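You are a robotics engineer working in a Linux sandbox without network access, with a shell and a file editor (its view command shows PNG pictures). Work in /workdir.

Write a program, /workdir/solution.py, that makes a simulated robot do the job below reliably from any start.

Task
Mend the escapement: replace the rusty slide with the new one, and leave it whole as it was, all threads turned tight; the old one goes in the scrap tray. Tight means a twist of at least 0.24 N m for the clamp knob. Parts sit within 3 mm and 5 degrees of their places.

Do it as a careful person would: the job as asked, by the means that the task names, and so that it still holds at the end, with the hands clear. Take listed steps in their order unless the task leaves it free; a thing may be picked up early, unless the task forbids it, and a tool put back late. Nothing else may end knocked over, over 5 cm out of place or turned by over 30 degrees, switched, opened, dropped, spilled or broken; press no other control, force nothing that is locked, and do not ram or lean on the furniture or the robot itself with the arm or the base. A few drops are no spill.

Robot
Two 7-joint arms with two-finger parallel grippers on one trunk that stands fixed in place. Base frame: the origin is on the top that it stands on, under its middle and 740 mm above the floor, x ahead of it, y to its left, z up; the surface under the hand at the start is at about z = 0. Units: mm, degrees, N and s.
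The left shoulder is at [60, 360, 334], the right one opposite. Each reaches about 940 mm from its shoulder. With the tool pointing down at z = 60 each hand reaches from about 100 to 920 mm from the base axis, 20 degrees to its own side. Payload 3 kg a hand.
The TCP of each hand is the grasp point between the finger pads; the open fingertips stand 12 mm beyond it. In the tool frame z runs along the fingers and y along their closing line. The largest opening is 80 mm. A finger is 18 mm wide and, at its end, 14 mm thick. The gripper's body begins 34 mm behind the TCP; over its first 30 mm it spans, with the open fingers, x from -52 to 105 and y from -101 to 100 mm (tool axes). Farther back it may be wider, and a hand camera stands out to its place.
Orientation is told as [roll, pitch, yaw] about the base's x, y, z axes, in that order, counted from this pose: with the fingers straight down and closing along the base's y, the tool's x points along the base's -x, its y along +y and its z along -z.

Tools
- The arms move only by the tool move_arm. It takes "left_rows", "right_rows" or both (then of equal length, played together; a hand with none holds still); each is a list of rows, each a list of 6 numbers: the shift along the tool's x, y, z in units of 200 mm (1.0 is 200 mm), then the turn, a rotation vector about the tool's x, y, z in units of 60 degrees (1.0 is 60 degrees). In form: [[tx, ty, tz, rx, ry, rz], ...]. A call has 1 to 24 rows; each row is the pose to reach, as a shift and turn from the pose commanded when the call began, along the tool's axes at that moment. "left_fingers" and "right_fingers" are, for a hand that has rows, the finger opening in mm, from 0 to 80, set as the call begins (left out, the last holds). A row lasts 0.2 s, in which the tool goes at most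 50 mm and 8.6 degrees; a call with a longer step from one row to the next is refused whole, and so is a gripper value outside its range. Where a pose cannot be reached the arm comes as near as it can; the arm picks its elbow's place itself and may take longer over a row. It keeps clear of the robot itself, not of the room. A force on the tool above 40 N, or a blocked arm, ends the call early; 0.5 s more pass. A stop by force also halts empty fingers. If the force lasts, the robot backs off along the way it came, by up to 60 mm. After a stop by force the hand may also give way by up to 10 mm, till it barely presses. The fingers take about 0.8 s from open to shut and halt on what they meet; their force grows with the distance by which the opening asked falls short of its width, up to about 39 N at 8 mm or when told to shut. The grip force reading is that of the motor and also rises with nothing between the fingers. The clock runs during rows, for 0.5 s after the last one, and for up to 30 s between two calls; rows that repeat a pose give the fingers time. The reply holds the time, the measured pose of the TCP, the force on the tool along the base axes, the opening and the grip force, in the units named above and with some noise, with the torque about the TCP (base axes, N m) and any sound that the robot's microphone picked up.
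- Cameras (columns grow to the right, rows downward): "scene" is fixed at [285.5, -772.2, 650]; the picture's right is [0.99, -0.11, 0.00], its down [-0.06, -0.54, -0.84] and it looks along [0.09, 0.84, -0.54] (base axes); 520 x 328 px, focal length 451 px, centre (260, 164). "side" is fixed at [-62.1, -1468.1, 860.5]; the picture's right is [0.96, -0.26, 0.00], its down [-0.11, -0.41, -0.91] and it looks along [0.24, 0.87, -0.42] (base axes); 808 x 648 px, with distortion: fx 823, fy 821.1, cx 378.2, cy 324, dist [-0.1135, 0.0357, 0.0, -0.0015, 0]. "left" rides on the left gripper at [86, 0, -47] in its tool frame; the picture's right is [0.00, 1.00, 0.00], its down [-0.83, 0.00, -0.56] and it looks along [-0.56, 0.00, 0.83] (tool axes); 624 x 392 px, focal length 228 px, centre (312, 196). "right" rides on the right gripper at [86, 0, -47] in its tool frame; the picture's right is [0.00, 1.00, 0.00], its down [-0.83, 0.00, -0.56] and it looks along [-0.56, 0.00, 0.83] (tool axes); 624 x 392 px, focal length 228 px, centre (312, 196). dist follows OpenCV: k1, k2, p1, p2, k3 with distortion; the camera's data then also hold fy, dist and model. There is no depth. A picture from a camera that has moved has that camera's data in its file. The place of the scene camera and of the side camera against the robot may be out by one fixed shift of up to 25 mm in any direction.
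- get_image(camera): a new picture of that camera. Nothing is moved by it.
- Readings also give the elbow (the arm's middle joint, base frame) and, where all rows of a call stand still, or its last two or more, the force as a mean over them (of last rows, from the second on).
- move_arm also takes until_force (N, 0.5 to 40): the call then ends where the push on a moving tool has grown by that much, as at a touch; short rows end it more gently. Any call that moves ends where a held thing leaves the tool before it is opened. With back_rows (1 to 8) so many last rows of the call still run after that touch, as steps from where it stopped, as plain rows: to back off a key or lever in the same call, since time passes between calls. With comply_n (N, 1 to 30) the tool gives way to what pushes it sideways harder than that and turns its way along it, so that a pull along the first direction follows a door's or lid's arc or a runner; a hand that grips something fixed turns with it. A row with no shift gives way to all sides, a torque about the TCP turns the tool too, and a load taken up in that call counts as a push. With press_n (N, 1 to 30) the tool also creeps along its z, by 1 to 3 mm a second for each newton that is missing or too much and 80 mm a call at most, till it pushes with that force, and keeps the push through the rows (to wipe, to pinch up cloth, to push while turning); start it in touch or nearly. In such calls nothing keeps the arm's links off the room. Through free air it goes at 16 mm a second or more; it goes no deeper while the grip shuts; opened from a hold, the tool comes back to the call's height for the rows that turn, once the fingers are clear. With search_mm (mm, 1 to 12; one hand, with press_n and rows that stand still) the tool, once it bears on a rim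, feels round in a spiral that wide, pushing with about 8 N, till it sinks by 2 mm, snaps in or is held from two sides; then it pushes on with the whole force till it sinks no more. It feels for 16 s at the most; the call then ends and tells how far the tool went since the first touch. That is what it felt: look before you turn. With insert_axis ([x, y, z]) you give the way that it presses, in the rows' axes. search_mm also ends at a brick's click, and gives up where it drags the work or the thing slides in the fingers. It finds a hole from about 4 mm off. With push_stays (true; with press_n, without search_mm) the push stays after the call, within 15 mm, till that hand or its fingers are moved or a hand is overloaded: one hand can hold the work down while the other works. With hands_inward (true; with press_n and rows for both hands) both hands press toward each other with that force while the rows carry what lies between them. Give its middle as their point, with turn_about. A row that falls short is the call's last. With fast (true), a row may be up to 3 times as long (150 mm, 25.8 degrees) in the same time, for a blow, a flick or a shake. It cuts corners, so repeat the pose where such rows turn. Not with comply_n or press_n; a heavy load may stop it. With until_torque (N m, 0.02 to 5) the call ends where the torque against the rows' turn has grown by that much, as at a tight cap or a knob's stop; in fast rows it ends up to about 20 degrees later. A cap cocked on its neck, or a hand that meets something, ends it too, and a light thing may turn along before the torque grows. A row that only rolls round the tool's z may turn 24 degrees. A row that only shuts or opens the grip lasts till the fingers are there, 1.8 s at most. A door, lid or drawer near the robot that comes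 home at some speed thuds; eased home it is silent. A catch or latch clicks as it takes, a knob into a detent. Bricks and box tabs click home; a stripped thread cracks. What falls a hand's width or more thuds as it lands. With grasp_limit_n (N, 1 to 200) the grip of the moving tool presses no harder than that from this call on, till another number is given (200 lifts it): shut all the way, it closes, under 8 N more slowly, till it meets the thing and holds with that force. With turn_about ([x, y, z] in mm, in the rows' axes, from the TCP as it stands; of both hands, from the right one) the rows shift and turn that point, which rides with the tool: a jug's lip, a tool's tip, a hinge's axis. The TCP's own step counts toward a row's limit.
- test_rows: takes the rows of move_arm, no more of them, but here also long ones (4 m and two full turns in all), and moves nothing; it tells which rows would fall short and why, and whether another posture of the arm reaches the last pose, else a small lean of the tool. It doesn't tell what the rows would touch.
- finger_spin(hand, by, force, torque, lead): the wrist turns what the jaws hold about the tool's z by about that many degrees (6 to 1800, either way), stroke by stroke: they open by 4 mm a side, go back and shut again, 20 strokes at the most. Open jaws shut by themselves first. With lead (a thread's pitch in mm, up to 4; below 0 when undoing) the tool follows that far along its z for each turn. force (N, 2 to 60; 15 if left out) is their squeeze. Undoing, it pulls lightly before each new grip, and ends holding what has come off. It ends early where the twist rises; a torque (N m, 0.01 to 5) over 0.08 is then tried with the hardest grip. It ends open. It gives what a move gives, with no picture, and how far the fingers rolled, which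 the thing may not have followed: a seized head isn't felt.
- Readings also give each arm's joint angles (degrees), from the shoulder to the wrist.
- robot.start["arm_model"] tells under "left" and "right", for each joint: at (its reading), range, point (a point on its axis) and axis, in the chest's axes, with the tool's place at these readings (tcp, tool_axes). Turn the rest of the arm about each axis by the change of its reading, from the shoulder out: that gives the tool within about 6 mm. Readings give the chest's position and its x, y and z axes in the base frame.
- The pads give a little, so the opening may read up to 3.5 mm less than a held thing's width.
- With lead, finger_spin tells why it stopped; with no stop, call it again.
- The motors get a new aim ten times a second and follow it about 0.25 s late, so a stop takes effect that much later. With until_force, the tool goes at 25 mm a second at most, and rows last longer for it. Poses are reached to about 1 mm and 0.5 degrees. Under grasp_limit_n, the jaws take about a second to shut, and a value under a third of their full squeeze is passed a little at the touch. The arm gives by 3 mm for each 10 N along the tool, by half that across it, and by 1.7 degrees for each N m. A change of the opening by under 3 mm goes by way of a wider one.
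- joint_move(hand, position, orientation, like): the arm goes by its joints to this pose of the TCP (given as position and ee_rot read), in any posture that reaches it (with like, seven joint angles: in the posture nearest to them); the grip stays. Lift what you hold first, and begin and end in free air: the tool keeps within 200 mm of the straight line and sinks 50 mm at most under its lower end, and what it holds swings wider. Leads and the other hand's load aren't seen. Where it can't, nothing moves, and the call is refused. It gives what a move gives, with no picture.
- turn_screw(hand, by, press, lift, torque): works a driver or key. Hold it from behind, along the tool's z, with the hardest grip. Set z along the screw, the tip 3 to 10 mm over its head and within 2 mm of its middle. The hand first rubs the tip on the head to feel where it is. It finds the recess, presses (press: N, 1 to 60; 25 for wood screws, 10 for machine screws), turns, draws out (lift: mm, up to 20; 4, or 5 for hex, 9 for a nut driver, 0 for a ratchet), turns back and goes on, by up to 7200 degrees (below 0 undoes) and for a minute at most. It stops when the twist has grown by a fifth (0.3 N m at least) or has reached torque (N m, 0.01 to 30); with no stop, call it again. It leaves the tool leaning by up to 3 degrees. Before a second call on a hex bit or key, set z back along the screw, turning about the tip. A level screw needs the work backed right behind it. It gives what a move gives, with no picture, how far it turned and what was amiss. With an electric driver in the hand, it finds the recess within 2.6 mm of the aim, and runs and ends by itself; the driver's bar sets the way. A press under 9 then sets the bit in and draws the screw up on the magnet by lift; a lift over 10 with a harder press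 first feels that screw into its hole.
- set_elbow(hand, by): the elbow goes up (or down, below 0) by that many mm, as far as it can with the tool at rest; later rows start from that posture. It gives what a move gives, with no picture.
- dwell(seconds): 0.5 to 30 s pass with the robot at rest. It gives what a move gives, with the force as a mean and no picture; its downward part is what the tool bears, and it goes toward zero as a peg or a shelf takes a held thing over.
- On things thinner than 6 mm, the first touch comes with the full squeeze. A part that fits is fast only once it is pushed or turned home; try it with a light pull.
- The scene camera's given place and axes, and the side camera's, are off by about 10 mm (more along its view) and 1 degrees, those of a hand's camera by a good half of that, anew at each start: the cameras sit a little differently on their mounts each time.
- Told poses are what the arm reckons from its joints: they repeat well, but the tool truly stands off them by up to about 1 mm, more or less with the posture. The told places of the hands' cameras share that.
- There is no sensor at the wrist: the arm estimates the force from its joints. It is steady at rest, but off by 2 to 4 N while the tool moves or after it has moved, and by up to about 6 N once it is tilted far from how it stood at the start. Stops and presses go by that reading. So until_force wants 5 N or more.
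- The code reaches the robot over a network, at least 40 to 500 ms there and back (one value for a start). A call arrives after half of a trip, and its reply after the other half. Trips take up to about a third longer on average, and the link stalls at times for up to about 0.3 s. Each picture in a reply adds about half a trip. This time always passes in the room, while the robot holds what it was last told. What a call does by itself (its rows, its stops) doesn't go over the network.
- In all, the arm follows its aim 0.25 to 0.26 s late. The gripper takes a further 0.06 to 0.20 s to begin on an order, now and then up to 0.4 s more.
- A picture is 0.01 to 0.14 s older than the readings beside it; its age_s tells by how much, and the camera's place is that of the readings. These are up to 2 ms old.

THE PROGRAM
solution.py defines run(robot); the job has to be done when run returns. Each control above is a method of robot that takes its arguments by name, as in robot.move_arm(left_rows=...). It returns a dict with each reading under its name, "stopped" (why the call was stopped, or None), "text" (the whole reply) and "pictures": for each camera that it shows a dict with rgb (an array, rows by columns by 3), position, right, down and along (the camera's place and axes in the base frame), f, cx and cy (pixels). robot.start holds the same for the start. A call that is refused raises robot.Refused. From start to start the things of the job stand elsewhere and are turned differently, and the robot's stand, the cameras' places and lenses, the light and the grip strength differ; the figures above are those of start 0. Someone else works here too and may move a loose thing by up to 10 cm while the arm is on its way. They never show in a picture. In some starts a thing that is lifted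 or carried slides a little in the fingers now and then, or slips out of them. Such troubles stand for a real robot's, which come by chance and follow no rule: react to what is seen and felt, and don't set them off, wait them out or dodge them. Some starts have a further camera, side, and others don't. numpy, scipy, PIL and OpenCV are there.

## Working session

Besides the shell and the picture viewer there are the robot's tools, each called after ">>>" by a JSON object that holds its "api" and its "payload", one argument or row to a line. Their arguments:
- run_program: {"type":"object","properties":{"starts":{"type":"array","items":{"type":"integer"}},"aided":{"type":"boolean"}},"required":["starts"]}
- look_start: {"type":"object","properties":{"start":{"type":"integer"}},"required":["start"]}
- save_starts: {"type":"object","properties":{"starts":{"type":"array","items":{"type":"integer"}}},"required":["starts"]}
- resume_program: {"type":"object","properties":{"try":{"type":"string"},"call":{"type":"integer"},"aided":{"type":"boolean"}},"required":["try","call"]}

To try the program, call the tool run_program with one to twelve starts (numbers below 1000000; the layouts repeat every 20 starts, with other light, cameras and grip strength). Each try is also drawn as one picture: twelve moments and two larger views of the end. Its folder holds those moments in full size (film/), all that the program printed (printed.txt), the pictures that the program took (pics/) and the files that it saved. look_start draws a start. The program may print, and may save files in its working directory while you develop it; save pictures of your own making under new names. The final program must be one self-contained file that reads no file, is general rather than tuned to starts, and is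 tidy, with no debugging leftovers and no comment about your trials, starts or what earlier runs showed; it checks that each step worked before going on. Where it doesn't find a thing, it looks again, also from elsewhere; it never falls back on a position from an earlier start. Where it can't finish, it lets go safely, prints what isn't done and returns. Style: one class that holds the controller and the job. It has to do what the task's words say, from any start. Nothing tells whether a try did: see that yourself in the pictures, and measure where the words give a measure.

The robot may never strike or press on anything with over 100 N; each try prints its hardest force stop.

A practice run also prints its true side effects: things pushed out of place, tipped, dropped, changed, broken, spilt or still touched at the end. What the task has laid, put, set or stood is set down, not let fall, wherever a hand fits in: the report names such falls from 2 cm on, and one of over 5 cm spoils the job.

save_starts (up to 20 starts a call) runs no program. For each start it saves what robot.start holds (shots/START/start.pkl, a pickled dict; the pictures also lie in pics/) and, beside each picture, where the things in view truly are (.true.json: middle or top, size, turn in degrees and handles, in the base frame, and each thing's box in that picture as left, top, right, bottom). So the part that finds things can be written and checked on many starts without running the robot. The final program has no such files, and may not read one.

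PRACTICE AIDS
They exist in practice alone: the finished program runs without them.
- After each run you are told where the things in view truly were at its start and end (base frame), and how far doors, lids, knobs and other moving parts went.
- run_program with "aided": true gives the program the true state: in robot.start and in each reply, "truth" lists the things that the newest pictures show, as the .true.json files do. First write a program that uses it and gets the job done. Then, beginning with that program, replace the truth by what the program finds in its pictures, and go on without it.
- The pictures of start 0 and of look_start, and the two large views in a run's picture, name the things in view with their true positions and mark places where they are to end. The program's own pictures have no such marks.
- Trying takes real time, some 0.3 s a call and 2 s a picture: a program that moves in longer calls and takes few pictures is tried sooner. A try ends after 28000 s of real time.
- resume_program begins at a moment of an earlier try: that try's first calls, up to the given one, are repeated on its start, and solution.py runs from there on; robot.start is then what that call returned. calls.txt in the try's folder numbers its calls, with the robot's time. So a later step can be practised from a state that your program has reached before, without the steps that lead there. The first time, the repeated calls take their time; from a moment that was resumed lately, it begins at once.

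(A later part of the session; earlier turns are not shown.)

```bash
cd /workdir; sed -n 420,800p dev/job.py
```

```text
            mask, strength = view.colours[colour]
            mask = cv2.morphologyEx(mask.astype(np.uint8), cv2.MORPH_CLOSE, np.ones((3, 3), np.uint8))
            across = np.linspace(-2.5, 2.5, 11)
            view.blobs[colour] = []
            for contour in cv2.findContours(mask, cv2.RETR_EXTERNAL, cv2.CHAIN_APPROX_NONE)[0]:
                if cv2.contourArea(contour) < 25:
                    continue
                edge = ndimage.gaussian_filter1d(contour[:, 0].astype(float), 1.5, axis=0, mode='wrap')
                normal = (np.roll(edge, -1, 0) - np.roll(edge, 1, 0))[:, ::-1] * (-1, 1)
                normal /= norm(normal, axis=1, keepdims=True) + 1e-6
                for _ in range(2):
                    line = edge[:, None] + across[:, None] * normal[:, None]
                    level = ndimage.map_coordinates(strength, [line[..., 1], line[..., 0]], order=1, mode='nearest')
                    fall = level[:, :1] - level[:, -1:]
                    inside = np.clip((level - level[:, -1:]) / np.maximum(fall, 1), 0, 1)
                    edge = edge + normal * np.clip((inside.sum(1, keepdims=True) - 5.5) / 2, -1.2, 1.2)
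                clear = (fall[:, 0] > 4) & (edge > 2).all(1) & (edge < np.subtract(mask.shape[::-1], 3)).all(1)
                if clear.sum() > 10:
                    view.blobs[colour].append(edge[clear])
        return view.blobs[colour]

    def off_outline(self, view, pieces, pose, pixels):
        """How far pixels lie outside the silhouette of a solid; below zero, inside it."""
        distances = []
        for piece in pieces:
            corners = self.project(view, placed(pose, piece))
            corners = corners[cv2.convexHull(corners.astype(np.float32), returnPoints=False)[:, 0]]
            normals = (np.roll(corners, -1, 0) - corners)[:, ::-1] * (1, -1)
            normals /= norm(normals, axis=1, keepdims=True) + 1e-9
            distances.append((pixels @ normals.T - (corners * normals).sum(1)).max(1))
        return np.min(distances, axis=0)

    def support(self, part, view, pose, grain=0.7):
        """The share of the part's outline that the picture bears out."""
        pieces = part.solids[part.colour]
        edges = np.vstack([np.empty((0, 2)), *self.blobs(view, part.colour)])
        hull = cv2.convexHull(self.project(view, placed(pose, np.vstack(pieces))).astype(np.float32))[:, 0]
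        length = abs(np.roll(hull, 1, 0) - hull).max(1).sum()
        return (abs(self.off_outline(view, pieces, pose, edges)) < max(1.3, grain)).sum() / length

    def fit(self, part, views, guess, freedom, reach=25.0, grain=0.7, axes=np.eye(3), calibrate=False):
        """Moves a pose until the part's outline meets the coloured edges within reach (pixels).

        Returns the pose and its support. With calibrate, the camera's place on the hand is fitted too.
        """
        pivot = frame(*placed(guess, (0, 0, part.middle)))
        pivot[:3, :3] = axes
        from_pivot = inv(pivot) @ guess
        marks = []
        for view in views:
            for colour, pieces in part.solids.items():
                edges = np.vstack([np.empty((0, 2)), *self.blobs(view, colour)])
                marks.append((view, pieces, edges[abs(self.off_outline(view, pieces, guess, edges)) < reach]))
        spread = np.r_[freedom, (8, 8, 8, 0.6, 0.6, 0.6) if calibrate else np.zeros(6)]
        free = spread > 0

        def adopt(values):
            change = np.zeros(12)
            change[free] = values * spread[free]
            if calibrate:
                self.camera_error[views[0].hand] = motion(change[6:])
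            return pivot @ motion(change[:6]) @ from_pivot

        def misfit(values, scale):
            pose = adopt(values)
            gaps = np.concatenate([self.off_outline(view, pieces, pose, edges) for view, pieces, edges in marks])
            return np.r_[0.5 * gaps / np.hypot(1, gaps / scale), values]

        values = np.zeros(free.sum())
        for scale in np.geomspace(reach / 2, grain, 4):
            values = least_squares(misfit, values, args=(scale,), xtol=1e-4, ftol=1e-4, max_nfev=25).x
        pose = adopt(values)
        return pose, np.mean([self.support(part, view, pose, grain) for view in views])

    def patches(self, part, views, top):
        """The middles and headings of bodies of the part's colour and about its size that all views show."""
        grid = np.mgrid[60:680:6.0, -560:560:6.0, 3:top:6.0]
        points, inside = grid.reshape(3, -1).T, np.ones(grid[0].size, bool)
        for view in views:
            mask = ndimage.binary_fill_holes(ndimage.binary_closing(view.colours[part.colour][0]))
            inside[inside] = self.sample(view, mask, points[inside]) > 0.4
        labels = ndimage.label(inside.reshape(grid[0].shape))[0].ravel()
        shares = np.bincount(labels) * 6 ** 3 / np.prod(part.size)
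        for label in np.argsort(-shares)[1:9]:
            body = points[labels == label]
            on_leaflet = (norm((self.leaflet - body.mean(0))[:, :2], axis=1) < 6).any()
            if 0.12 < shares[label] < 15 and not on_leaflet:
                _, sides, yaw = cv2.minAreaRect(np.float32(body[:, :2]))
                yield frame(*body.mean(0), yaw + 90 * (sides[0] < sides[1]))

    def spot(self, part, views, freedom=LYING, grain=2.5):
        """Searches whole pictures for a part; its pose, or None."""
        turns = [(0, 0, 0)] + [(0, 0, 30)] * (part is KNOB)
        if freedom == FREE:
            turns += [(90, 0, 0), (0, 90, 0), (45, 0, 0), (-45, 0, 0), (0, 35, 0), (0, -35, 0)]
            turns += [(-90, 0, 0), (0, -90, 0), (180, 0, 0)] * (part is KNOB)
        best, best_score = None, 0.4 if freedom == FREE else WELL_SEEN
        for patch in self.patches(part, views, part.size[2] if freedom == LYING else 125):
            guess = levelled(patch, 0 if freedom == LYING else patch[2, 3] - part.middle)
            for turn in turns:
                pose, support = self.fit(part, views, guess @ part.turned(turn), freedom, 15, grain)
                pose, likeness = self.oriented(part, views, pose, freedom == FREE)
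                if support + likeness > best_score:
                    best, best_score = pose, support + likeness
        return best

    def markings(self, part, view, pose, play=4):
        """How well a slide's slot, hole and notch show on the face of it that is up; above zero, they do."""
        x, y = np.mgrid[-34:35:2, -10:11:2]
        cut = ((abs(x) < 12) & (abs(y) < 5)) | (np.hypot(x + 28, y) < 4) | ((abs(x - 26) < 3) & (y > 7))
        pattern = cut.ravel() - cut.mean()
        face = np.c_[x.ravel(), y.ravel(), np.full(x.size, 20 * (pose[2, 2] > 0))]
        shifts = play * np.mgrid[-1:1:5j, -1:1:5j, -1:1:3j].reshape(3, -1).T
        points = np.vstack([placed(pose @ frame(dx, dy, 0, yaw), face) for dx, dy, yaw in shifts])
        level = self.sample(view, view.colours[part.colour][1], points).reshape(-1, *x.shape)
        faint = (level / np.maximum(level.max(2, keepdims=True), 1)).reshape(len(shifts), -1)
        return (-faint @ pattern / (norm(pattern) * faint.std(1) * x.size ** 0.5 + 1e-6)).max() - 0.45

    def oriented(self, part, views, pose, overturned=False):
        """Of the poses that share an outline, the one that the part has, and how far its looks speak for it."""
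        if part is KNOB:
            collar = placed(pose, np.c_[ring(np.r_[0:360:60], 6), np.full(6, 4)])
            shown = np.mean([self.sample(view, view.colours['brass'][0], collar) for view in views])
            return pose, (shown - 0.5) * (tilt(pose) > 45)
        turns = [(0, 0, 0), (0, 0, 180)] + [(180, 0, 0), (0, 180, 0)] * overturned
        twins = [pose @ part.turned(turn) for turn in turns]
        if part is NEW_SLIDE and abs(pose[2, 2]) > 0.6:
            scores = [np.mean([self.markings(part, view, twin) for view in views]) for twin in twins]
            return twins[np.argmax(scores)], max(scores)
        last = {**self.places, **self.missing}.get(part, pose)
        return max(twins, key=lambda twin: (part is not NEW_SLIDE and twin[2, 2] > 0,
                                            np.trace(twin[:3, :3].T @ last[:3, :3]))), 0.0

    def textured_points(self, views):
        """Points in space, from three pictures taken side by side."""
        def window(image):
            return cv2.blur(image, (7, 7))

        details = [cv2.Sobel(np.log(view.grey), cv2.CV_32F, 1, 0, scale=1 / 8) for view in views]
        energy = window(details[0] ** 2) + 1e-4
        corners = views[0].centre + np.array(rectangle(200, 120))
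        eye = self.camera(views[0])[2, 3]
        heights = eye - 1 / np.linspace(1 / (eye + 15), 1 / (eye - 230), 100)
        matches = np.ones((len(heights), *energy.shape), np.float32)
        for match, height in zip(matches, heights):
            plane = self.back_project(views[0], corners, height)
            for view, detail in zip(views[1:], details[1:]):
                warp = cv2.getPerspectiveTransform(np.float32(self.project(view, plane)), np.float32(corners))
                other = cv2.warpPerspective(detail, warp, energy.shape[::-1])
                np.minimum(match, 2 * window(details[0] * other) / (energy + window(other ** 2)), out=match)
        level, best = matches.argmax(0), matches.max(0)
        rival = np.zeros_like(best)
        for index, match in enumerate(matches):
            rival = np.maximum(rival, match * (abs(level - index) > 4))
        sure = (best > 0.6) & (rival < best - 0.2)
        return self.back_project(views[0], np.argwhere(sure)[:, ::-1], heights[level[sure]])

    def map_leaflet(self, views):
        """Finds the leaflet as the largest steep plane and notes the room that it takes."""
        points = self.textured_points(views)
        points = points[(points[:, 2] > 35) & (abs(placed(inv(self.seat['right']), points)[:, 1]) > 70)]
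        if len(points) < 200:
            return
        design, face = np.c_[points[:, :2], np.ones(len(points))], np.zeros(len(points), bool)
        for trio in np.random.default_rng(0).integers(len(points), size=(300, 3)):
            plane = np.linalg.lstsq(design[trio], points[trio, 2], rcond=None)[0]
            on_plane = abs(design @ plane - points[:, 2]) < 4 * np.hypot(1, norm(plane[:2]))
            if 0.8 < norm(plane[:2]) < 8 and on_plane.sum() > face.sum():
                face = on_plane
        if face.sum() < 200:
            return
        plane = np.linalg.lstsq(design[face], points[face, 2], rcond=None)[0]
        slope = norm(plane[:2])
        foot = frame(yaw=np.degrees(np.arctan2(plane[1], plane[0]))) @ frame(-plane[2] / slope)
        depth, width, height = LEAFLET_SIZE
        near_end = np.percentile(placed(inv(foot), points[face])[:, 1], 0.5) - 8
        tent = roof(-4, depth, near_end, near_end + width, 0)
        tent[:, 2] = np.minimum((tent[:, 0] + 8) * slope, height)
        self.leaflet = placed(foot, tent)

    def overview(self, hand, x, y):
        """Three pictures from high above, side by side; the middle one first."""
        self.turn_to(hand, frame(x, y))
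        views = []
        for shift in (-90, 0, 90):
            self.travel(hand, frame(x, y + shift, 380) @ GAZE, fingers=80)
            views.append(self.look(hand))
        return [views[1], views[0], views[2]]

    def close_views(self, hand, middle):
        """Pictures of a point from three sides, as far as the hand can take them."""
        obstacles, views = self.obstacles(robot=True), []
        for x, y in middle[:2] + ring(np.r_[0:360:120], 65):
            options = []
            for yaw in range(0, 360, 45):
                for height in (135, 200):
                    goal = frame(x, y, middle[2] + height, yaw) @ frame(65) @ GAZE
                    ease = self.comfort(hand, goal, obstacles, 80)
                    if ease > MARGIN:
                        merit = ease - abs(self.wrist_turn(hand, goal)[0]) / 5 - height / 2
                        options.append(SimpleNamespace(merit=merit, hand=hand, goal=goal, above=0))
            stand = self.best_in_reach(options)
            if stand:
                self.travel(hand, stand.goal, fingers=80)
                views.append(self.look(hand))
        return views

    def locate(self, part):
        """Finds a missing part, however it lies: first from high above, then from close by."""
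        freedom, last = LYING if part is TRAY else FREE, self.missing[part][:2, 3]
        for lookout in sorted(LOOKOUTS, key=lambda stand: norm(last - stand[1:]) + 200 * self.at_home(stand[0])):
            views = self.overview(*lookout)
            self.refresh_places(views)
            rough = self.spot(part, views, freedom)
            for hand in sorted(HANDS, key=self.at_home) if rough is not None else ():
                views = self.close_views(hand, placed(rough, (0, 0, part.middle)))
                pose = self.spot(part, views, freedom, grain=0.7) if len(views) > 1 else None
                if pose is None:
                    continue
                del self.missing[part]
                if self.in_seat(hand, part, pose):
                    self.fitted.add(part)
                else:
                    self.places[part] = levelled(pose) if stands(pose) else pose
                return
        raise RuntimeError(f'the {part.name} was not found')

    def refresh_places(self, views):
        """Notes where things stand that have been pushed or moved since they were last seen."""
        for part, last in self.places.items():
            pose = self.spot(part, views) if stands(last) else None
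            if pose is not None and norm((pose - last)[:2, 3]) > 7:
                self.places[part] = pose

    def in_seat(self, hand, part, pose):
        """Whether this pose is the part's place in the escapement; for the knob, anywhere on the thread."""
        error = step_between(raised(self.seat[hand], part.seat + part.middle), pose @ frame(z=part.middle))
        if part is KNOB:
            return norm(error[:2]) < 4 and tilt(pose) < 15 and -4 < error[2] < THREAD_START + 3 - part.seat
        return norm(error[:2]) < 6 and abs(error[2]) < 4.5 and norm(error[4:]) < 5 and abs(error[3]) < 25

    def look_again(self, hand, part):
        """Notes the place of a loose thing afresh; it has to be near the last one."""
        view, last = self.look(hand), self.places[part]
        pose, support = self.fit(part, [view], last, LYING)
        if stands(last):
            pose, likeness = self.oriented(part, [view], pose)
            if min(support, support + likeness) < WELL_SEEN:
                pose = self.spot(part, [view])
        elif support < WELL_SEEN:
            pose = last if self.support(part, view, last, 4) > 0.25 else None
        if pose is None:
            self.missing[part] = self.places.pop(part)
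            raise RuntimeError(f'the {part.name} is not where it was')
        self.places[part] = pose
        change = step_between(last, pose)
        if norm(change[:3]) > 8 or norm(change[3:]) > (31 if part is KNOB else 8):
            raise RuntimeError(f'the {part.name} has moved')

    def calibrate(self, hand, seat):
        """Finds the camera's true place on the hand, and the seat, from views all round the cover."""
        self.turn_to(hand, seat)
        side = 1 if hand == 'left' else -1
        views, mounts = [], []
        for height, turn in ((190, 90), (125, 90), (125, -85), (125, 0)):
            self.travel(hand, seat @ frame(z=height, yaw=FITTING_TURN[hand] + side * turn) @ DOWN, fingers=80)
            views.append(self.look(hand))
            mounts.append(inv(self.tcp(hand)) @ views[-1].told)
        self.mount[hand] = np.mean(mounts, axis=0)
        cover, support = self.fit(COVER, views, raised(seat, COVER.seat), LYING, reach=50, calibrate=True)
        if support < WELL_SEEN:
            raise RuntimeError(f'the {hand} camera could not be calibrated on the cover')
        self.seat[hand] = raised(cover, -COVER.seat)
        return views

    def find_seat(self, views):
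        """The seat frame, roughly: from the knob, the cover under it and the caps on the cylinder."""
        knob = self.spot(KNOB, views, LEVEL)
        if knob is None:
            return None
        guess = frame(*knob[:2, 3], knob[2, 3] - KNOB.seat + COVER.seat)
        cover, support = max((self.fit(COVER, views, guess @ frame(yaw=yaw), LEVEL, reach=15)
                              for yaw in range(0, 180, 30)), key=lambda fit: fit[1])
        if support < WELL_SEEN:
            return None
        caps = np.vstack([CYLINDER_CAPS + (x, y, -COVER.seat) for x, y in ring(np.r_[0:360:60], 2)])
        cover = max((cover, cover @ frame(yaw=180)), key=lambda end: sum(
            self.sample(view, view.colours['blue'][1], placed(end, caps)).sum() for view in views))
        return frame(*cover[:2, 3], 0, heading(cover))

    def survey(self):
        """Finds the escapement, the leaflet, the tray and the new slide."""
        for lookout in LOOKOUTS[:4]:
            views = self.overview(*lookout)
            seat = self.find_seat(views)
            if seat is not None:
                break
        else:
            raise RuntimeError('the escapement was not found')
        self.calibrate('right', seat)
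        self.map_leaflet(views)
        for part in (TRAY, NEW_SLIDE):
            for some in (views, views[:2], views[::2]):
                pose = self.spot(part, some)
                if pose is not None:
                    self.places[part] = pose
                    break
            else:
                self.missing[part] = seat
        self.calibrate('left', self.seat['right'])

    # ---------------------------------------------------------------- holding

    @staticmethod
    def grip(part, turn=0.0):
        """The hand's pose in the frame of an upright part that it holds."""
        return frame(z=part.grip, yaw=turn) @ DOWN

    def close_on(self, hand, part, hold, width, force=200.0):
        """Shuts the fingers on a part; hold is the pose that it will have in the tool frame."""
        self.set_fingers(hand, 0, force)
        self.held = SimpleNamespace(hand=hand, part=part, pose=hold, width=width, opening=min(width + 14, 80))
        self.feel_hold()

    def holds(self):
        return -5 < self.state[self.held.hand + '_opening'] - self.held.width < 3.5

    def feel_hold(self):
        if not self.holds():
            raise RuntimeError(f'the {self.held.part.name} is not between the fingers')

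    def see_hold(self):
        """Measures how the part sits in the fingers; tells whether it could be made out."""
        self.feel_hold()
        held = self.held
        view = self.look(held.hand)
        tool = view.told @ inv(self.mount[held.hand])
        freedom = np.add(HELD, (0, 0, 0, 0, 0, 20 * (held.part is KNOB)))
        best, best_support = None, WELL_SEEN
        for shift, sunk, lean in ((0, 0, 0), (0, 8, 0), (10, 0, 0), (-10, 0, 0), (0, 5, 15), (0, 5, -15)):
            guess = tool @ motion([shift, 0, sunk, 0, lean, 0]) @ held.pose
            pose, support = self.fit(held.part, [view], guess, freedom, axes=tool[:3, :3])
            if support > best_support:
                best, best_support = pose, support
            if best_support > 0.8:
                break
        if best is not None:
            held.pose = inv(tool) @ best
        return best is not None

    def let_go(self):
        held, self.held = self.held, None
        self.set_fingers(held.hand, held.opening)

    def suits(self, hand, part, hold):
        """Whether a part that is held like this can be taken straight to where it belongs."""
        if part is OLD_SLIDE:
            return hand == 'right'
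        if part is KNOB:
            return hand == 'left' and tilt(DOWN @ hold) < 15
        error = step_between(self.grip(part, FITTING_TURN[hand]), inv(hold))
        return norm(error[3:]) < 13 and abs(error[0]) < 15

    @staticmethod
    def landing(part, hold):
        """The hand's pose in which a part that is held like this lies over the origin, as upright as can be."""
        across = round(hold[1, 2])
        faces = [hold[:3, 2]]
        if across or part is OLD_SLIDE:
            faces += [-hold[:3, 2], hold[:3, 1], -hold[:3, 1]]
        x, _, z = min(faces, key=lambda face: face[2])
        lean = np.clip(np.degrees(np.arctan2(x, -z)), *LEAN)
        topple = -20 * across * (part is COVER)
        tool = DOWN @ motion([0, 0, 0, topple, 0, 0]) @ motion([0, 0, 0, 0, lean, 0])
        corners = placed(tool @ hold, part.corners)
        return frame(*-corners.mean(0)[:2], -corners[:, 2].min()) @ tool

    @staticmethod
    def tip_height(pose, opening):
        return placed(pose, [(x, y, 12) for x, y in rectangle(18, opening + 28)])[:, 2].min()
```

```bash
cd /workdir; sed -n 800,1190p dev/job.py; cat dev/wrap.py
```

```text
    # ---------------------------------------------------------------- taking and laying down

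    def square_grips(self, part):
        """The hand's poses with the pads flat on two sides of a loose part: with its width there, and a merit."""
        place = self.places[part]
        if part is not KNOB:
            sides = [(line, width) for line, width in zip(place[:3, :3].T, part.size) if width < 80]
        elif abs(place[2, 2]) > 0.8:
            sides = [(place[:3, :2] @ line, 36) for line in ring(np.r_[90:270:60], 1)]
        else:
            sides = [(np.cross(place[:3, 2], (0, 0, 1)) / norm(place[:2, 2]), 36)]
        for (line, width), sense, shift in product(sides, (1, -1), (0, 20, -20)):
            x, y, z = sense * line
            if abs(z) > 0.6 or (shift and (part is KNOB or width == part.size[0])):
                continue
            start = frame(*placed(place, (shift, 0, part.middle)), np.degrees(np.arctan2(-x, y)))
            start = start @ motion([0, 0, 0, np.degrees(np.arcsin(z)), 0, 0]) @ DOWN
            x, _, z = start[:3, :3].T @ place[:3, 2]
            for lean in {round(np.clip(np.degrees(np.arctan2(-x, -z)), *LEAN)), 0, 20, *LEAN}:
                pose = start @ motion([0, 0, 0, 0, lean, 0]) @ frame(z=part.middle - part.grip)
                if placed(inv(pose) @ place, part.corners)[:, 2].min() > -28:
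                    yield pose, width, -abs(lean) / 4 - abs(shift) / 3 - width / 4

    def choose_grip(self, part):
        """The best way to take a loose part. If need be, the fingers come a little askew and square it as they shut."""
        place, obstacles, options = self.places[part], self.obstacles(part, robot=True), []
        body = [(x, y, z) for *ends, half, z in HAND_BODY for x in ends for y in (-half, half)]
        for (pose, width, merit), (roll, skew) in product(self.square_grips(part), ASKEW):
            opening = width + 14 + abs(skew) / 2
            goal = pose @ motion([0, 0, 0, roll, 0, skew])
            lift = max(1.5 - self.tip_height(goal, opening), 0)
            goal, hold = raised(goal, lift), inv(raised(pose, lift)) @ place
            if lift > 5 or placed(goal, body)[:, 2].min() < 4 or (opening > 80 and (roll or skew)):
                continue
            merit -= abs(roll) / 2 + abs(skew) / 3 + 2 * lift
            if part is not OLD_SLIDE:
                merit -= 3 * tilt(self.landing(part, hold) @ hold)
            for hand in HANDS:
                ease = self.comfort(hand, goal, obstacles, min(opening, 80))
                if ease >= 0:
                    bonus = (min(ease, 10) + ease / 3 + 40 * self.suits(hand, part, hold) - 3 * self.at_home(hand)
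                             - abs(self.wrist_turn(hand, goal)[0]) / 60)
                    options.append(SimpleNamespace(merit=merit + bonus, hand=hand, goal=goal, above=LOOK_HEIGHT,
                                                   hold=hold, width=width, opening=min(opening, 80)))
        grip = self.best_in_reach(options)
        if grip is None:
            self.missing[part] = self.places.pop(part)
            raise RuntimeError(f'no hand can get at the {part.name}')
        return grip

    def pick_up(self, part):
        """Takes a loose part, looking at it twice on the way down."""
        grip = self.choose_grip(part)
        hand, on_part = grip.hand, inv(self.places[part]) @ grip.goal
        self.travel(hand, raised(grip.goal, LOOK_HEIGHT), fingers=grip.opening)
        self.look_again(hand, part)
        self.descend(hand, raised(self.places[part] @ on_part, 28))
        self.look_again(hand, part)
        self.go(hand, raised(self.places[part] @ on_part, 26))
        self.descend(hand, self.places[part] @ on_part)
        del self.places[part]
        self.close_on(hand, part, grip.hold, grip.width)
        self.draw_clear()

    def lift_off(self, part):
        """Takes a part out of the escapement with the right hand, as deep in the fingers as there is room for."""
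        grip = frame(z=max(OVER_RAILS - part.seat, 7.5), yaw=FITTING_TURN['right']) @ DOWN
        goal = raised(self.seat['right'], part.seat) @ grip
        self.turn_to('right', goal)
        self.travel('right', raised(goal, 110 - goal[2, 3]), fingers=part.size[1] + 14)
        self.go('right', raised(goal, 26), stride=20.0)
        self.descend('right', goal)
        if part is COVER:
            cover, support = self.fit(COVER, [self.look('right')], raised(self.seat['right'], COVER.seat), LYING)
            if support > WELL_SEEN:
                self.seat['right'] = raised(cover, -COVER.seat)
        self.fitted.remove(part)
        self.close_on('right', part, inv(grip), part.size[1])
        self.draw_clear()

    def draw_clear(self):
        """Lifts the held part gently straight up, off whatever is round it; one that is caught is let go."""
        hand, part = self.held.hand, self.held.part
        height = max(self.free_height(hand, self.aim[hand], self.obstacles()) - self.aim[hand][2, 3], 15)
        stopped = self.move(hand, raised(self.aim[hand], height), stride=5.0, until_force=20)
        self.feel_hold()
        if stopped:
            self.write_off()
            raise RuntimeError(f'the {part.name} is caught')

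    def write_off(self):
        """Opens the hand, and notes that its part has to be looked for."""
        self.fitted.discard(self.held.part)
        self.missing[self.held.part] = self.tcp(self.held.hand) @ self.held.pose
        self.let_go()

    def landings(self, spots, obstacles):
        """Those of these level frames at which the hand has room to lay its part down."""
        held = self.held
        landing = self.landing(held.part, held.pose)
        for spot in spots:
            goal = spot @ landing
            ease = self.comfort(held.hand, goal, obstacles, held.opening, loaded=True)
            if ease >= 0:
                merit = 8 * ease - abs(self.wrist_turn(held.hand, goal)[0]) / 2
                yield SimpleNamespace(merit=merit, hand=held.hand, goal=goal, above=45, spot=spot)

    def carry_over(self, options):
        """Brings the held part over the best of these landings; returns its frame."""
        landing = self.best_in_reach(options)
        if landing is None:
            raise RuntimeError(f'there is no place in reach for the {self.held.part.name}')
        self.travel(landing.hand, raised(landing.goal, landing.above))
        return landing.spot

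    def put_down(self, spot):
        """Sets the held part down by touch and looks how it lies; one that has had to tip over is missing."""
        held = self.held
        self.see_hold()
        goal = spot @ self.landing(held.part, held.pose)
        self.go(held.hand, raised(goal, 22), stride=25.0)
        spare = min(self.tip_height(goal, held.opening) - spot[2, 3] - 1.5, 10)
        if not self.feel(held.hand, raised(goal, max(-spare, 0)), max(spare, 0), force=7) and spare == 10:
            raise RuntimeError(f'nothing was felt under the {held.part.name}')
        self.feel_hold()
        self.write_off()
        self.rise(held.hand, goal[2, 3] + LOOK_HEIGHT)
        if tilt(goal @ held.pose) < 12:
            self.places[held.part] = levelled(self.missing.pop(held.part), spot[2, 3])
            self.look_again(held.hand, held.part)

    def set_aside(self):
        """Lays the held part on a free spot from which a hand can take it on."""
        hand, part, hold = self.held.hand, self.held.part, self.held.pose
        obstacles = self.obstacles(robot=True)
        takers = {KNOB: [('left', turn) for turn in (0, 120, 240)], OLD_SLIDE: [('right', 0), ('right', 180)]}
        spots = [frame(x, y, 0, heading(self.seat[hand]) + yaw)
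                 for x, y in np.mgrid[240:610:30, -420:70:30].reshape(2, -1).T for yaw in range(0, 360, 45)
                 if self.polar('right', frame(x, y))[0] > 250 and norm(obstacles[:, :2] - (x, y), axis=1).min() > 70]
        options = []
        for option in self.landings(spots, obstacles):
            place = levelled(option.goal @ hold)
            ease = max(self.comfort(taker, place @ self.grip(part, turn), obstacles, 60)
                       for taker, turn in takers.get(part, FITTING_TURN.items()))
            option.merit += 8 * ease - norm((option.goal - self.aim[hand])[:2, 3]) - norm((place - self.seat[hand])[:2, 3])
            options.append(option)
        self.put_down(self.carry_over(options))

    # ---------------------------------------------------------------- fitting

    def insert(self, seat):
        """Lowers the held part over the stud until its underside is at this height, or the fingers are at the rails."""
        hand, part = self.held.hand, self.held.part
        self.travel(hand, raised(self.seat[hand], STUD_TOP + 20) @ self.grip(part, FITTING_TURN[hand]))
        for _ in range(3):
            if not (self.see_hold() and self.suits(hand, part, self.held.pose)):
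                raise RuntimeError(f'the {part.name} does not sit well in the fingers')
            hold = self.held.pose
            if part is KNOB:
                hold = hold @ frame(yaw=-heading(DOWN @ hold))
            goal = self.seat[hand] @ inv(hold)
            for gap in (9, 4):
                self.go(hand, raised(goal, STUD_TOP + gap), stride=10.0)
            depth = max(seat, OVER_RAILS - goal[2, 3])
            self.feel(hand, raised(goal, depth), beyond=min(goal[2, 3] + depth - OVER_RAILS, 6))
            for searches_left in (3, 2, 1, 0):
                self.feel_hold()
                if (self.tcp(hand) @ hold)[2, 3] < depth + 2.5:
                    return
                if searches_left:
                    self.play(hand, [self.aim[hand]] * 2, press_n=10, search_mm=4)
                    self.aim[hand] = self.tcp(hand)
            self.draw_clear()
        raise RuntimeError(f'the {part.name} does not go in')

    def check_seated(self, hand, part):
        view, seat = self.look(hand), raised(self.seat[hand], part.seat)
        if part is NEW_SLIDE:
            seated = self.markings(part, view, seat, 2) > 0
        else:
            pose, support = self.fit(part, [view], seat, (5, 5, 5, 2, 2, 20))
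            error = step_between(seat, pose)
            seated = support > 0.4 and norm(error[:3]) < 2.8 and norm(error[3:5 if part is KNOB else 6]) < 4
        if not seated:
            self.fitted.remove(part)
            self.missing[part] = seat
            raise RuntimeError(f'the {part.name} is not seen in its place')

    # ---------------------------------------------------------------- the knob

    def over_stud(self, height, turn):
        """The left hand's pose on a knob that stands at this height."""
        return raised(self.seat['left'], height) @ self.grip(KNOB, turn)

    def roll(self, turn, lead=0.0, swing=23.0, **options):
        """Turns the left hand about the stud to this yaw, rising by the lead for each full turn."""
        here = inv(self.over_stud(0, 0) @ DOWN) @ self.aim['left']
        angle = turn - heading(here)
        shares = np.linspace(0, angle, int(abs(angle) / swing) + 2)[1:]
        return self.play('left', [self.over_stud(here[2, 3] + lead * share / 360, heading(here) + share)
                                  for share in shares], **options)

    def see_knob(self):
        """The height and the yaw of the knob on the stud."""
        view, seat = self.look('left'), self.seat['left']
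        fits = [self.fit(KNOB, [view], seat @ frame(z=THREAD_START - 3, yaw=yaw), (1, 1, 10, 0, 0, 30))
                for yaw in (-20, 0, 20)]
        pose, support = max(fits, key=lambda fit: fit[1])
        if support < WELL_SEEN or pose[2, 3] > THREAD_START + 4:
            self.fitted.remove(KNOB)
            self.missing[KNOB] = pose
            raise RuntimeError('the clamp knob is not seen on its thread')
        return pose[2, 3], heading(inv(seat) @ pose)

    def come_to_knob(self):
        self.turn_to('left', self.seat['left'])
        self.travel('left', self.over_stud(103, 0), fingers=KNOB.size[1] + 14)
        self.descend('left', self.over_stud(self.see_knob()[0], 0))

    def grip_knob(self, turn, force=200.0):
        """Turns the open hand to about this yaw and shuts it on two flats; returns the knob's height and the yaw."""
        self.roll(turn)
        height, lobes = self.see_knob()
        turn += (lobes - turn + 30) % 60 - 30
        self.go('left', self.over_stud(height, turn), swing=15.0, stride=15.0)
        self.close_on('left', KNOB, inv(self.grip(KNOB)), KNOB.size[1], force)
        return height, turn

    def knob_is_free(self):
        """Tries the held knob with a light pull."""
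        start, height = self.aim['left'], self.tcp('left')[2, 3]
        self.move('left', raised(start, 4.5))
        if self.tcp('left')[2, 3] > height + 3:
            return True
        self.move('left', start)
        return False

    def unscrew_knob(self):
        self.come_to_knob()
        turn = STROKE[0]
        for _ in range(24):
            height, turn = self.grip_knob(turn)
            self.roll(turn + 180, THREAD_PITCH)
            if height > THREAD_START - 3 and self.knob_is_free():
                self.fitted.remove(KNOB)
                self.draw_clear()
                return
            self.let_go()
            turn = STROKE[0] + (turn - STROKE[0] + 30) % 60 - 30
        raise RuntimeError('the clamp knob does not come off')

    def tighten_knob(self):
        """Runs the knob down with a light grip, then turns it slowly until the twist is felt twice running."""
        self.come_to_knob()
        turn, stops = STROKE[1], 0
        for _ in range(30):
            height, turn = self.grip_knob(turn, force=200.0 if stops else 20.0)
            if stops:
                stopped = self.roll(turn - 70, THREAD_PITCH, swing=3.0, until_torque=TIGHT)
            else:
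                stopped = self.roll(turn - 180, THREAD_PITCH + 2 * (height > THREAD_START - 1), until_torque=0.2)
            self.let_go()
            stops = stops + 1 if stopped else 0
            if stops == 3:
                return
            turn = STROKE[1] + (turn - STROKE[1] + 30) % 60 - 30
        raise RuntimeError('the clamp knob does not come tight')

    # ---------------------------------------------------------------- the job

    def in_tray(self):
        """Whether the rusty slide lies in the scrap tray."""
        if OLD_SLIDE not in self.places or TRAY not in self.places:
            return False
        corners = placed(inv(self.places[TRAY]) @ self.places[OLD_SLIDE], OLD_SLIDE.corners)
        return (abs(corners).max(0) < (75, 55, 35)).all()

    def scrap_old_slide(self):
        """Lays the rusty slide in the tray. If it has fallen in, it stays as it lies only where no hand can take it."""
        self.scrapped = self.in_tray()
        if OLD_SLIDE in self.fitted:
            self.lift_off(OLD_SLIDE)
        else:
            self.pick_up(OLD_SLIDE)
        self.scrapped = False
        if not self.suits(self.held.hand, OLD_SLIDE, self.held.pose):
            return
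        spots = [frame(x, y, TRAY_FLOOR, yaw) for x, y, yaw in np.mgrid[-20:21:10, -6:7:6, 0:360:30].reshape(3, -1).T]
        tray = self.places[TRAY]
        spot = inv(tray) @ self.carry_over(self.landings([tray @ spot for spot in spots], self.obstacles(robot=True)))
        self.look_again('right', TRAY)
        self.scrapped = True
        self.put_down(self.places[TRAY] @ spot)

    def fit_in(self, part):
        self.pick_up(part)
        hand = self.held.hand
        if not self.suits(hand, part, self.held.pose):
            return
        self.insert(THREAD_START if part is KNOB else part.seat)
        self.let_go()
        self.fitted.add(part)
        self.rise(hand, 130)
        if part is not KNOB:
            self.check_seated(hand, part)

    def finish(self):
        self.tighten_knob()
        self.rise('left', 130)
        for part in (COVER, KNOB):
            self.check_seated('left', part)
        self.tight = True

    def to_do(self):
        """What is left of the job, in its order."""
        scrapped, stack = self.scrapped and self.in_tray(), [NEW_SLIDE, COVER, KNOB]
        while scrapped and stack and stack[0] in self.fitted:
            del stack[0]
        return ([('take off', part) for part in stack[::-1] if part in self.fitted]
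                + [('scrap', OLD_SLIDE)] * (not scrapped)
                + [('fit', part) for part in stack]
                + [('tighten', KNOB)] * (not self.tight))

    def advance(self):
        """Does the next thing that the state of the job calls for."""
        action, part = self.to_do()[0]
        astray = [other for other, place in self.places.items() if other not in (part, OLD_SLIDE) and not stands(place)]
        if len(self.seat) < 2:
            self.survey()
        elif self.held:
            self.set_aside()
        elif self.missing:
            self.locate(next(iter(self.missing)))
        elif astray:
            self.pick_up(astray[0])
        elif action == 'take off' and part is KNOB:
            self.unscrew_knob()
        elif action == 'take off':
            self.lift_off(part)
        elif action == 'scrap':
            self.scrap_old_slide()
        elif action == 'fit':
            self.fit_in(part)
        else:
            self.finish()

    def recover(self):
        """Gets the hands clear after a step that went wrong; a part that is still held stays in the hand."""
        if self.held and (self.held.part in self.fitted or not self.holds()):
            self.write_off()
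        if self.held:
            self.draw_clear()
        else:
            for hand in HANDS:
                self.rise(hand, 150)

    def withdraw(self):
        """Lowers what is held until it rests, lets go of it and takes the hands away."""
        if self.held:
            self.feel(self.held.hand, raised(self.aim[self.held.hand], 14 - self.aim[self.held.hand][2, 3]))
            self.write_off()
        for hand in HANDS:
            self.rise(hand, 300)

    def attempt(self, step):
        try:
            step()
            return True
        except (RuntimeError, self.robot.Refused) as trouble:
            print(trouble)
            return False

    def run(self):
        setbacks = 0
        for _ in range(MOST_STEPS):
            if self.to_do() and setbacks < MOST_SETBACKS and not self.attempt(self.advance):
                setbacks += 1
                self.attempt(self.recover)
        self.attempt(self.withdraw)
        left = [f'{action} the {part.name}' for action, part in self.to_do()]
        print('Not done: ' + ', '.join(left) + '.' if left else 'The escapement is mended.')


def run(robot):
    EscapementRepair(robot).run()


# ======== dev wrapper (not part of the final program)
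import pickle as _pk, time as _tm, traceback as _tb
_DROP = None
import warnings; warnings.simplefilter("ignore")
_LOG = open('log.txt', 'w')
def _fmt(a):
    if isinstance(a, Part): return a.name
    if isinstance(a, np.ndarray) and a.shape == (4, 4):
        R = a[:3, :3] if a[2, 2] > 0 else a[:3, :3] @ DOWN[:3, :3]
        return '<%.1f %.1f %.1f|%.1f %.1f %.1f%s>' % (*a[:3, 3], *Rotation.from_matrix(R).as_euler('xyz', degrees=True), '' if a[2, 2] > 0 else ' v')
    if isinstance(a, SimpleNamespace): return 'view%s' % a.n if hasattr(a, 'n') else '{' + ' '.join(k + '=' + _fmt(DOWN @ x if k == 'hold' else x) for k, x in vars(a).items() if k not in ('above', 'spot')) + '}'
    if isinstance(a, (list, tuple)): return '[' + ','.join(_fmt(x) for x in a[:5]) + (']' if len(a) <= 5 else '..]')
    if isinstance(a, (float, np.floating)): return '%.2f' % a
    if isinstance(a, np.ndarray): return str(np.round(a, 1).tolist()) if a.size < 8 else 'arr%s' % (a.shape,)
    return str(a)[:70]
class _Proxy:
    def __init__(s, r): s._r = r; s.start = r.start; s.Refused = r.Refused; s.n = 0; s.t = 0; s.depth = 0; s.truth = None; s.npic = 0; s.drops = 0; s.rng = np.random.default_rng(int(abs(sum(r.start['left_position'])) * 10) + int(_tm.time()))
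    def log(s, *a): print('%5.0f' % s.t, ' ' * s.depth + ' '.join(str(x) for x in a), file=_LOG, flush=True)
    def __getattr__(s, name):
        def f(**kw):
            J = getattr(s, 'J', None); rows = name == 'move_arm' and J and J.held and J.held.part not in J.fitted and kw.get(J.held.hand + '_rows')
            if rows and len(kw) == 1 and len(rows) > 5 and _DROP and s.drops < _DROP[1] and s.rng.random() < _DROP[0] and J.holds():
                h = J.held.hand; k = int(s.rng.integers(2, len(rows) - 1)); s.drops += 1
                P = [motion(np.array(r) * (200, 200, 200, 60, 60, 60)) for r in rows]
                s._r.move_arm(**{h + '_rows': rows[:k]})
                rest = [(step_between(P[k - 1], p) / (200, 200, 200, 60, 60, 60)).tolist() for p in [P[k - 1]] * int(s.rng.integers(1, 4)) + P[k:k + 3]]
                s._r.move_arm(**{h + '_rows': rest, h + '_fingers': min(J.held.width + 8, 80)})
                rep = s._r.move_arm(**{h + '_rows': [[0] * 6], h + '_fingers': 0}); s.n += 3
                rep['stopped'] = 'test rig drop'; s.log('RIG DROP', J.held.part.name, k, len(rows)); s.t = rep['t']
                return rep
            rep = getattr(s._r, name)(**kw); s.n += 1
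            s.t = rep.get('t', s.t)
            h = kw.get('hand') or ('left' if 'left_rows' in kw else 'right')
            if name == 'get_image':
                s.npic += 1
                s.last_pic = rep['pictures'][kw['camera']]
                if rep.get('truth'): s.truth = {t['name']: t for t in rep['truth'] if 'centre' in t}; s.log('   truth', [(k[:5], t['centre'], t['yaw'], t['tilt']) for k, t in s.truth.items() if k != 'leaflet'])
            elif name == 'test_rows':
                s.log('#%d test' % s.n, h, rep['text'][:260].replace('\n', ' '))
            else:
                extra = [l for l in rep['text'].split('\n') if not l.startswith(('left', 'right', 'chest', 't:', 'stop', 'head', 'truth'))]
                s.log('#%d' % s.n, h[0].upper(), len(kw.get(h + '_rows', [])), {k: v for k, v in kw.items() if not k.endswith('rows')} or '', rep[h + '_position'], rep[h + '_ee_rot'], 'F', rep[h + '_force'], 'Tz', rep[h + '_ft_torque'][2], 'op', rep[h + '_opening'], rep[h + '_gripper_force'], 'j', [round(j) for j in rep[h + '_joint angles']], ('STOP ' + rep['stopped'][:110]) if rep.get('stopped') else '', extra or '')
            return rep
        return f
_QUIET = {'tcp', 'rows', 'play', 'move', 'polar', 'wrist_turn', 'obstacles', 'clearance', 'route', 'reaches', 'comfort', 'told_pose', 'camera', 'project', 'back_project', 'sample', 'blobs', 'off_outline', 'support', 'grip', 'opening', 'over_stud', 'feel_hold', 'set_fingers', 'turn_to', 'tip_height', 'look', 'rise', 'roll', 'oriented', 'go', 'markings', 'resting', 'hidden', 'free_height', 'at_home', 'holds', 'suits', 'landing', 'square_grips', 'landings', 'patches', 'in_tray', 'to_do', 'attempt', 'advance', 'run', 'in_seat', 'descend', 'feel', 'let_go', 'close_on'}
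def _wrap(name, fn):
    def g(self, *a, **k):
        px = self.robot
        if name == 'fit':
            t = _tm.process_time(); r = fn(self, *a, **k); px.log('fit', _fmt(a[0]), _fmt(a[1]), _fmt(a[2]), '->', _fmt(r), '%.1fs' % (_tm.process_time() - t)); return r
        px.log('>', name, *[_fmt(x) if name not in ('best_in_reach', 'carry_over') else len(x) if isinstance(x, list) else '' for x in a], k or ''); px.depth += 1
        try: r = fn(self, *a, **k)
        except Exception as e:
            px.depth -= 1
            if not getattr(e, '_seen', 0): print('%.0f' % px.t, end=' '); px.log('!! raised in', name, repr(e)); e._seen = 1
            raise
        px.depth -= 1
        if name == 'see_hold': px.log('< hold', r, _fmt(DOWN @ self.held.pose))
        elif name == 'locate': px.log('< LOCATED', a[0].name, _fmt(self.places.get(a[0], 'seat')), 'TRUE', (px.truth or {}).get(a[0].name) and [px.truth[a[0].name][q] for q in ('centre', 'yaw', 'tilt')])
        elif name == 'calibrate': px.log('< calib', np.round(step_between(np.eye(4), self.camera_error[a[0]]), 2), _fmt(self.seat[a[0]]))
        elif name == 'map_leaflet': px.log('< leaflet', np.round(self.leaflet[[0, -1]]).tolist() if len(self.leaflet) else None)
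        elif r is not None: px.log('<', name, _fmt(r))
        return r
    return g
for _n, _f in list(vars(EscapementRepair).items()):
    if callable(_f) and not isinstance(_f, staticmethod) and not _n.startswith('_') and _n not in _QUIET:
        setattr(EscapementRepair, _n, _wrap(_n, _f))
_look = EscapementRepair.look
def _look2(self, hand):
    v = _look(self, hand); px = self.robot; v.n = px.n
    _pk.dump({'pic': {k: x for k, x in px.last_pic.items() if k != 'rgb'}, 'hand': hand, 'err': self.camera_error[hand], 'mount': self.mount.get(hand), 'tool': self.tcp(hand), 'leaflet': self.leaflet, 'missing': {p.name: x for p, x in self.missing.items()}, 'scrapped': self.scrapped, 'fitted': [p.name for p in self.fitted], 'errs': self.camera_error, 'mounts': self.mount, 'held2': self.held and {**vars(self.held), 'part': self.held.part.name}, 'seat': self.seat, 'places': {p.name: x for p, x in self.places.items()}, 'truth': px.truth, 'held': self.held and (self.held.part.name, self.held.pose), 'png': cv2.imencode('.png', np.ascontiguousarray(px.last_pic['rgb'][:, :, ::-1]))[1]}, open('v%03d.pkl' % v.n, 'wb'))
    return v
EscapementRepair.look = _look2
def _restore(J, d):
    P = {p.name: p for p in (KNOB, COVER, OLD_SLIDE, NEW_SLIDE, TRAY)}
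    J.seat = d['seat']; J.places = {P[k]: x for k, x in d['places'].items()}
    J.camera_error.update(d.get('errs', {d['hand']: d['err']})); J.mount.update(d.get('mounts', {d['hand']: d['mount']}))
    if 'leaflet' in d: J.leaflet = d['leaflet']; J.fitted = {P[k] for k in d['fitted']}
    J.missing = {P[k]: x for k, x in d.get('missing', {}).items()}; J.scrapped = d.get('scrapped', False)
    if d.get('held2'): J.held = SimpleNamespace(**{**d['held2'], 'part': P[d['held2']['part']]})
def run(robot):
    px = _Proxy(robot)
    try:
        if '_STATE' in globals():
            px.start = {**_STATE['start'], **robot.start}; px.n = _STATE['n']
            J = px.J = EscapementRepair(px); _restore(J, _STATE); _experiment(J, px)
        else: px.J = EscapementRepair(px); px.J.run()
    except Exception:
        px.log(_tb.format_exc()); print(_tb.format_exc()[-300:])
    print('t', px.t, 'calls', px.n)
```

>>> {"api": "run_program", "payload": {
  "starts": [7,15,10,5,8,0],
  "aided": true
}}

```text
start 7: the program ran to its end; ended at 395 s after 228 calls; force stops 0; side effects: none; picture: runs/020_start7/film.png
truly, at the start (base frame, mm): new slide middle [266.0, -273.0, 10.0], turned -148.0 degrees; cover plate middle [290.0, -120.0, 68.0], turned -90.0 degrees; clamp knob middle [290.0, -120.0, 87.0], turned -90.0 degrees; rusty slide middle [290.0, -120.0, 52.0], turned -90.0 degrees; scrap tray top [260.0, 160.0, 4.0], turned -90.0 degrees; leaflet middle [561.0, 135.0, 133.0], turned -102.0 degrees; scrap tray middle [260.0, 160.0, 15.0], turned -90.0 degrees
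truly, at the end (base frame, mm): new slide middle [591.0, -240.0, 10.0], turned 1.0 degrees; cover plate middle [391.0, -390.0, 5.0], turned -90.0 degrees; clamp knob middle [419.0, -270.0, 15.0], turned 120.0 degrees; rusty slide middle [260.0, 160.0, 14.0], turned -30.0 degrees; scrap tray top [260.0, 160.0, 4.0], turned -90.0 degrees; leaflet middle [561.0, 135.0, 133.0], turned -102.0 degrees
311 the left hand did not arrive (stopped in row 8 (left hand): the held thing left the tool; the commanded pose is now the measured one)
377 the left hand did not arrive (out of reach)
378 the left hand did not arrive (out of reach)
379 the left hand did not arrive (out of reach)
380 the left hand did not arrive (out of reach)
381 the left hand did not arrive (out of reach)
382 the left hand did not arrive (out of reach)
383 the left hand did not arrive (out of reach)
384 the left hand did not arrive (out of reach)
385 the left hand did not arrive (out of reach)
386 the left hand did not arrive (out of reach)
387 the left hand did not arrive (out of reach)
388 the left hand did not arrive (out of reach)
389 the left hand did not arrive (out of reach)
390 the left hand did not arrive (out of reach)
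391 the left hand did not arrive (out of reach)
392 the left hand did not arrive (out of reach)
393 the left hand did not arrive (out of reach)
394 the left hand did not arrive (out of reach)
395 the left hand did not arrive (out of reach)
Not done: fit the new slide, fit the cover plate, fit the clamp knob, tighten the clamp knob.
t 394.7 calls 228

start 15: the program ran to its end; ended at 550 s after 350 calls; force stops 0; side effects: none; picture: runs/020_start15/film.png
truly, at the start (base frame, mm): new slide middle [180.0, -165.0, 10.0], turned 155.0 degrees; cover plate middle [290.0, -70.0, 68.0], turned -90.0 degrees; clamp knob middle [290.0, -70.0, 87.0], turned -90.0 degrees; scrap tray top [260.0, 210.0, 4.0], turned -90.0 degrees; leaflet middle [573.0, 124.0, 133.0], turned -84.0 degrees; scrap tray middle [260.0, 210.0, 15.0], turned -90.0 degrees
truly, at the end (base frame, mm): new slide middle [290.0, -70.0, 52.0], turned -90.0 degrees; cover plate middle [290.0, -70.0, 68.0], turned -90.0 degrees; clamp knob middle [290.0, -70.0, 87.0], turned -173.0 degrees; rusty slide middle [260.0, 210.0, 14.0], turned -30.0 degrees; scrap tray top [260.0, 210.0, 4.0], turned -90.0 degrees; leaflet middle [573.0, 124.0, 133.0], turned -84.0 degrees; scrap tray middle [260.0, 210.0, 15.0], turned -90.0 degrees
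338 the clamp knob has moved
The escapement is mended.
t 549.8 calls 350

start 10: the program ran to its end; ended at 362 s after 219 calls; force stops 0; side effects: none; picture: runs/020_start10/film.png
truly, at the start (base frame, mm): new slide middle [196.0, -137.0, 10.0], turned 143.0 degrees; cover plate middle [240.0, 30.0, 68.0], turned -90.0 degrees; clamp knob middle [240.0, 30.0, 87.0], turned -90.0 degrees; rusty slide middle [240.0, 30.0, 52.0], turned -90.0 degrees; scrap tray top [210.0, 310.0, 4.0], turned -90.0 degrees; leaflet middle [484.0, 296.0, 133.0], turned -95.0 degrees; scrap tray middle [210.0, 310.0, 15.0], turned -90.0 degrees
truly, at the end (base frame, mm): new slide middle [196.0, -137.0, 10.0], turned 143.0 degrees; cover plate middle [240.0, 30.0, 68.0], turned -90.0 degrees; clamp knob middle [491.0, -269.0, 15.0], turned -140.0 degrees; rusty slide middle [240.0, 30.0, 52.0], turned -90.0 degrees; scrap tray top [210.0, 310.0, 4.0], turned -90.0 degrees
hing outside); the commanded pose is now the measured one)
249 the right hand did not arrive (stopped in row 2 (right hand): the arm was blocked; the commanded pose is now the measured one)
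250 the right hand did not arrive (stopped in row 2 (right hand): the arm was blocked; the commanded pose is now the measured one)
251 the right hand did not arrive (stopped in row 2 (right hand): the arm was blocked (hand on something outside); the commanded pose is now the measured one)
252 the right hand did not arrive (stopped in row 2 (right hand): the arm was blocked (hand on something outside); the commanded pose is now the measured one)
268 the right hand did not arrive (stopped in row 14 (right hand): the arm was blocked (hand on something outside); the commanded pose is now the measured one)
283 the right hand did not arrive (stopped in row 14 (right hand): the arm was blocked (hand on something outside); the commanded pose is now the measured one)
297 the right hand did not arrive (stopped in row 14 (right hand): the arm was blocked (hand on something outside); the commanded pose is now the measured one)
312 the right hand did not arrive (stopped in row 14 (right hand): the arm was blocked; the commanded pose is now the measured one)
328 the right hand did not arrive (stopped in row 14 (right hand): the arm was blocked (hand on something outside); the commanded pose is now the measured one)
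343 the right hand did not arrive (stopped in row 14 (right hand): the arm was blocked (hand on something outside); the commanded pose is now the measured one)
344 the right hand did not arrive (stopped in row 2 (right hand): the arm was blocked (hand on something outside); the commanded pose is now the measured one)
345 the right hand did not arrive (stopped in row 2 (right hand): the arm was blocked; the commanded pose is now the measured one)
346 the right hand did not arrive (stopped in row 2 (right hand): the arm was blocked (hand on something outside); the commanded pose is now the measured one)
347 the right hand did not arrive (stopped in row 2 (right hand): the arm was blocked (hand on something outside); the commanded pose is now the measured one)
362 the right hand did not arrive (stopped in row 14 (right hand): the arm was blocked (hand on something outside); the commanded pose is now the measured one)
Not done: take off the cover plate, scrap the rusty slide, fit the new slide, fit the cover plate, fit the clamp knob, tighten the clamp knob.
t 361.8 calls 219

start 5: the program ran to its end; ended at 553 s after 333 calls; force stops 0; side effects: none; picture: runs/020_start5/film.png
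truly, at the start (base frame, mm): new slide middle [299.0, -251.0, 10.0], turned -170.0 degrees; cover plate middle [340.0, -120.0, 68.0], turned -90.0 degrees; clamp knob middle [340.0, -120.0, 87.0], turned -90.0 degrees; rusty slide middle [340.0, -120.0, 52.0], turned -90.0 degrees; scrap tray top [310.0, 160.0, 4.0], turned -90.0 degrees; leaflet middle [575.0, 288.0, 133.0], turned -84.0 degrees; scrap tray middle [310.0, 160.0, 15.0], turned -90.0 degrees
truly, at the end (base frame, mm): new slide middle [340.0, -121.0, 52.0], turned -90.0 degrees; cover plate middle [340.0, -121.0, 68.0], turned -90.0 degrees; clamp knob middle [340.0, -120.0, 87.0], turned 7.0 degrees; rusty slide middle [310.0, 159.0, 14.0], turned -30.0 degrees; scrap tray top [310.0, 160.0, 4.0], turned -90.0 degrees; scrap tray middle [310.0, 160.0, 15.0], turned -90.0 degrees
294 the new slide is not where it was
The escapement is mended.
t 552.5 calls 333

start 8: the program ran to its end; ended at 461 s after 309 calls; force stops 0; side effects: none; picture: runs/020_start8/film.png
truly, at the start (base frame, mm): new slide middle [433.0, -275.0, 10.0], turned 39.0 degrees; cover plate middle [340.0, -120.0, 68.0], turned -90.0 degrees; clamp knob middle [340.0, -120.0, 87.0], turned -90.0 degrees; scrap tray top [310.0, 160.0, 4.0], turned -90.0 degrees; leaflet middle [591.0, 163.0, 133.0], turned -94.0 degrees; scrap tray middle [310.0, 160.0, 15.0], turned -90.0 degrees
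truly, at the end (base frame, mm): new slide middle [340.0, -120.0, 52.0], turned -90.0 degrees; cover plate middle [340.0, -120.0, 68.0], turned -90.0 degrees; clamp knob middle [340.0, -120.0, 87.0], turned 63.0 degrees; rusty slide middle [309.0, 160.0, 14.0], turned -30.0 degrees; scrap tray top [310.0, 160.0, 4.0], turned -90.0 degrees; scrap tray middle [310.0, 160.0, 15.0], turned -90.0 degrees; leaflet middle [591.0, 163.0, 133.0], turned -94.0 degrees
The escapement is mended.
t 460.7 calls 309

start 0: the program ran to its end; ended at 523 s after 314 calls; force stops 0; side effects: none; picture: runs/020_start0/film.png
truly, at the start (base frame, mm): new slide middle [241.0, -173.0, 10.0], turned 3.0 degrees; cover plate middle [240.0, -20.0, 68.0], turned -90.0 degrees; clamp knob middle [240.0, -20.0, 87.0], turned -90.0 degrees; scrap tray top [210.0, 260.0, 4.0], turned -90.0 degrees; leaflet middle [447.0, 195.0, 133.0], turned -74.0 degrees; scrap tray middle [210.0, 260.0, 15.0], turned -90.0 degrees
truly, at the end (base frame, mm): new slide middle [240.0, -20.0, 52.0], turned -90.0 degrees; cover plate middle [240.0, -19.0, 68.0], turned -90.0 degrees; clamp knob middle [240.0, -20.0, 87.0], turned 5.0 degrees; rusty slide middle [210.0, 260.0, 14.0], turned -30.0 degrees; scrap tray top [210.0, 260.0, 4.0], turned -90.0 degrees; leaflet middle [447.0, 195.0, 133.0], turned -74.0 degrees; scrap tray middle [210.0, 260.0, 15.0], turned -90.0 degrees
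The escapement is mended.
t 523.2 calls 314
```

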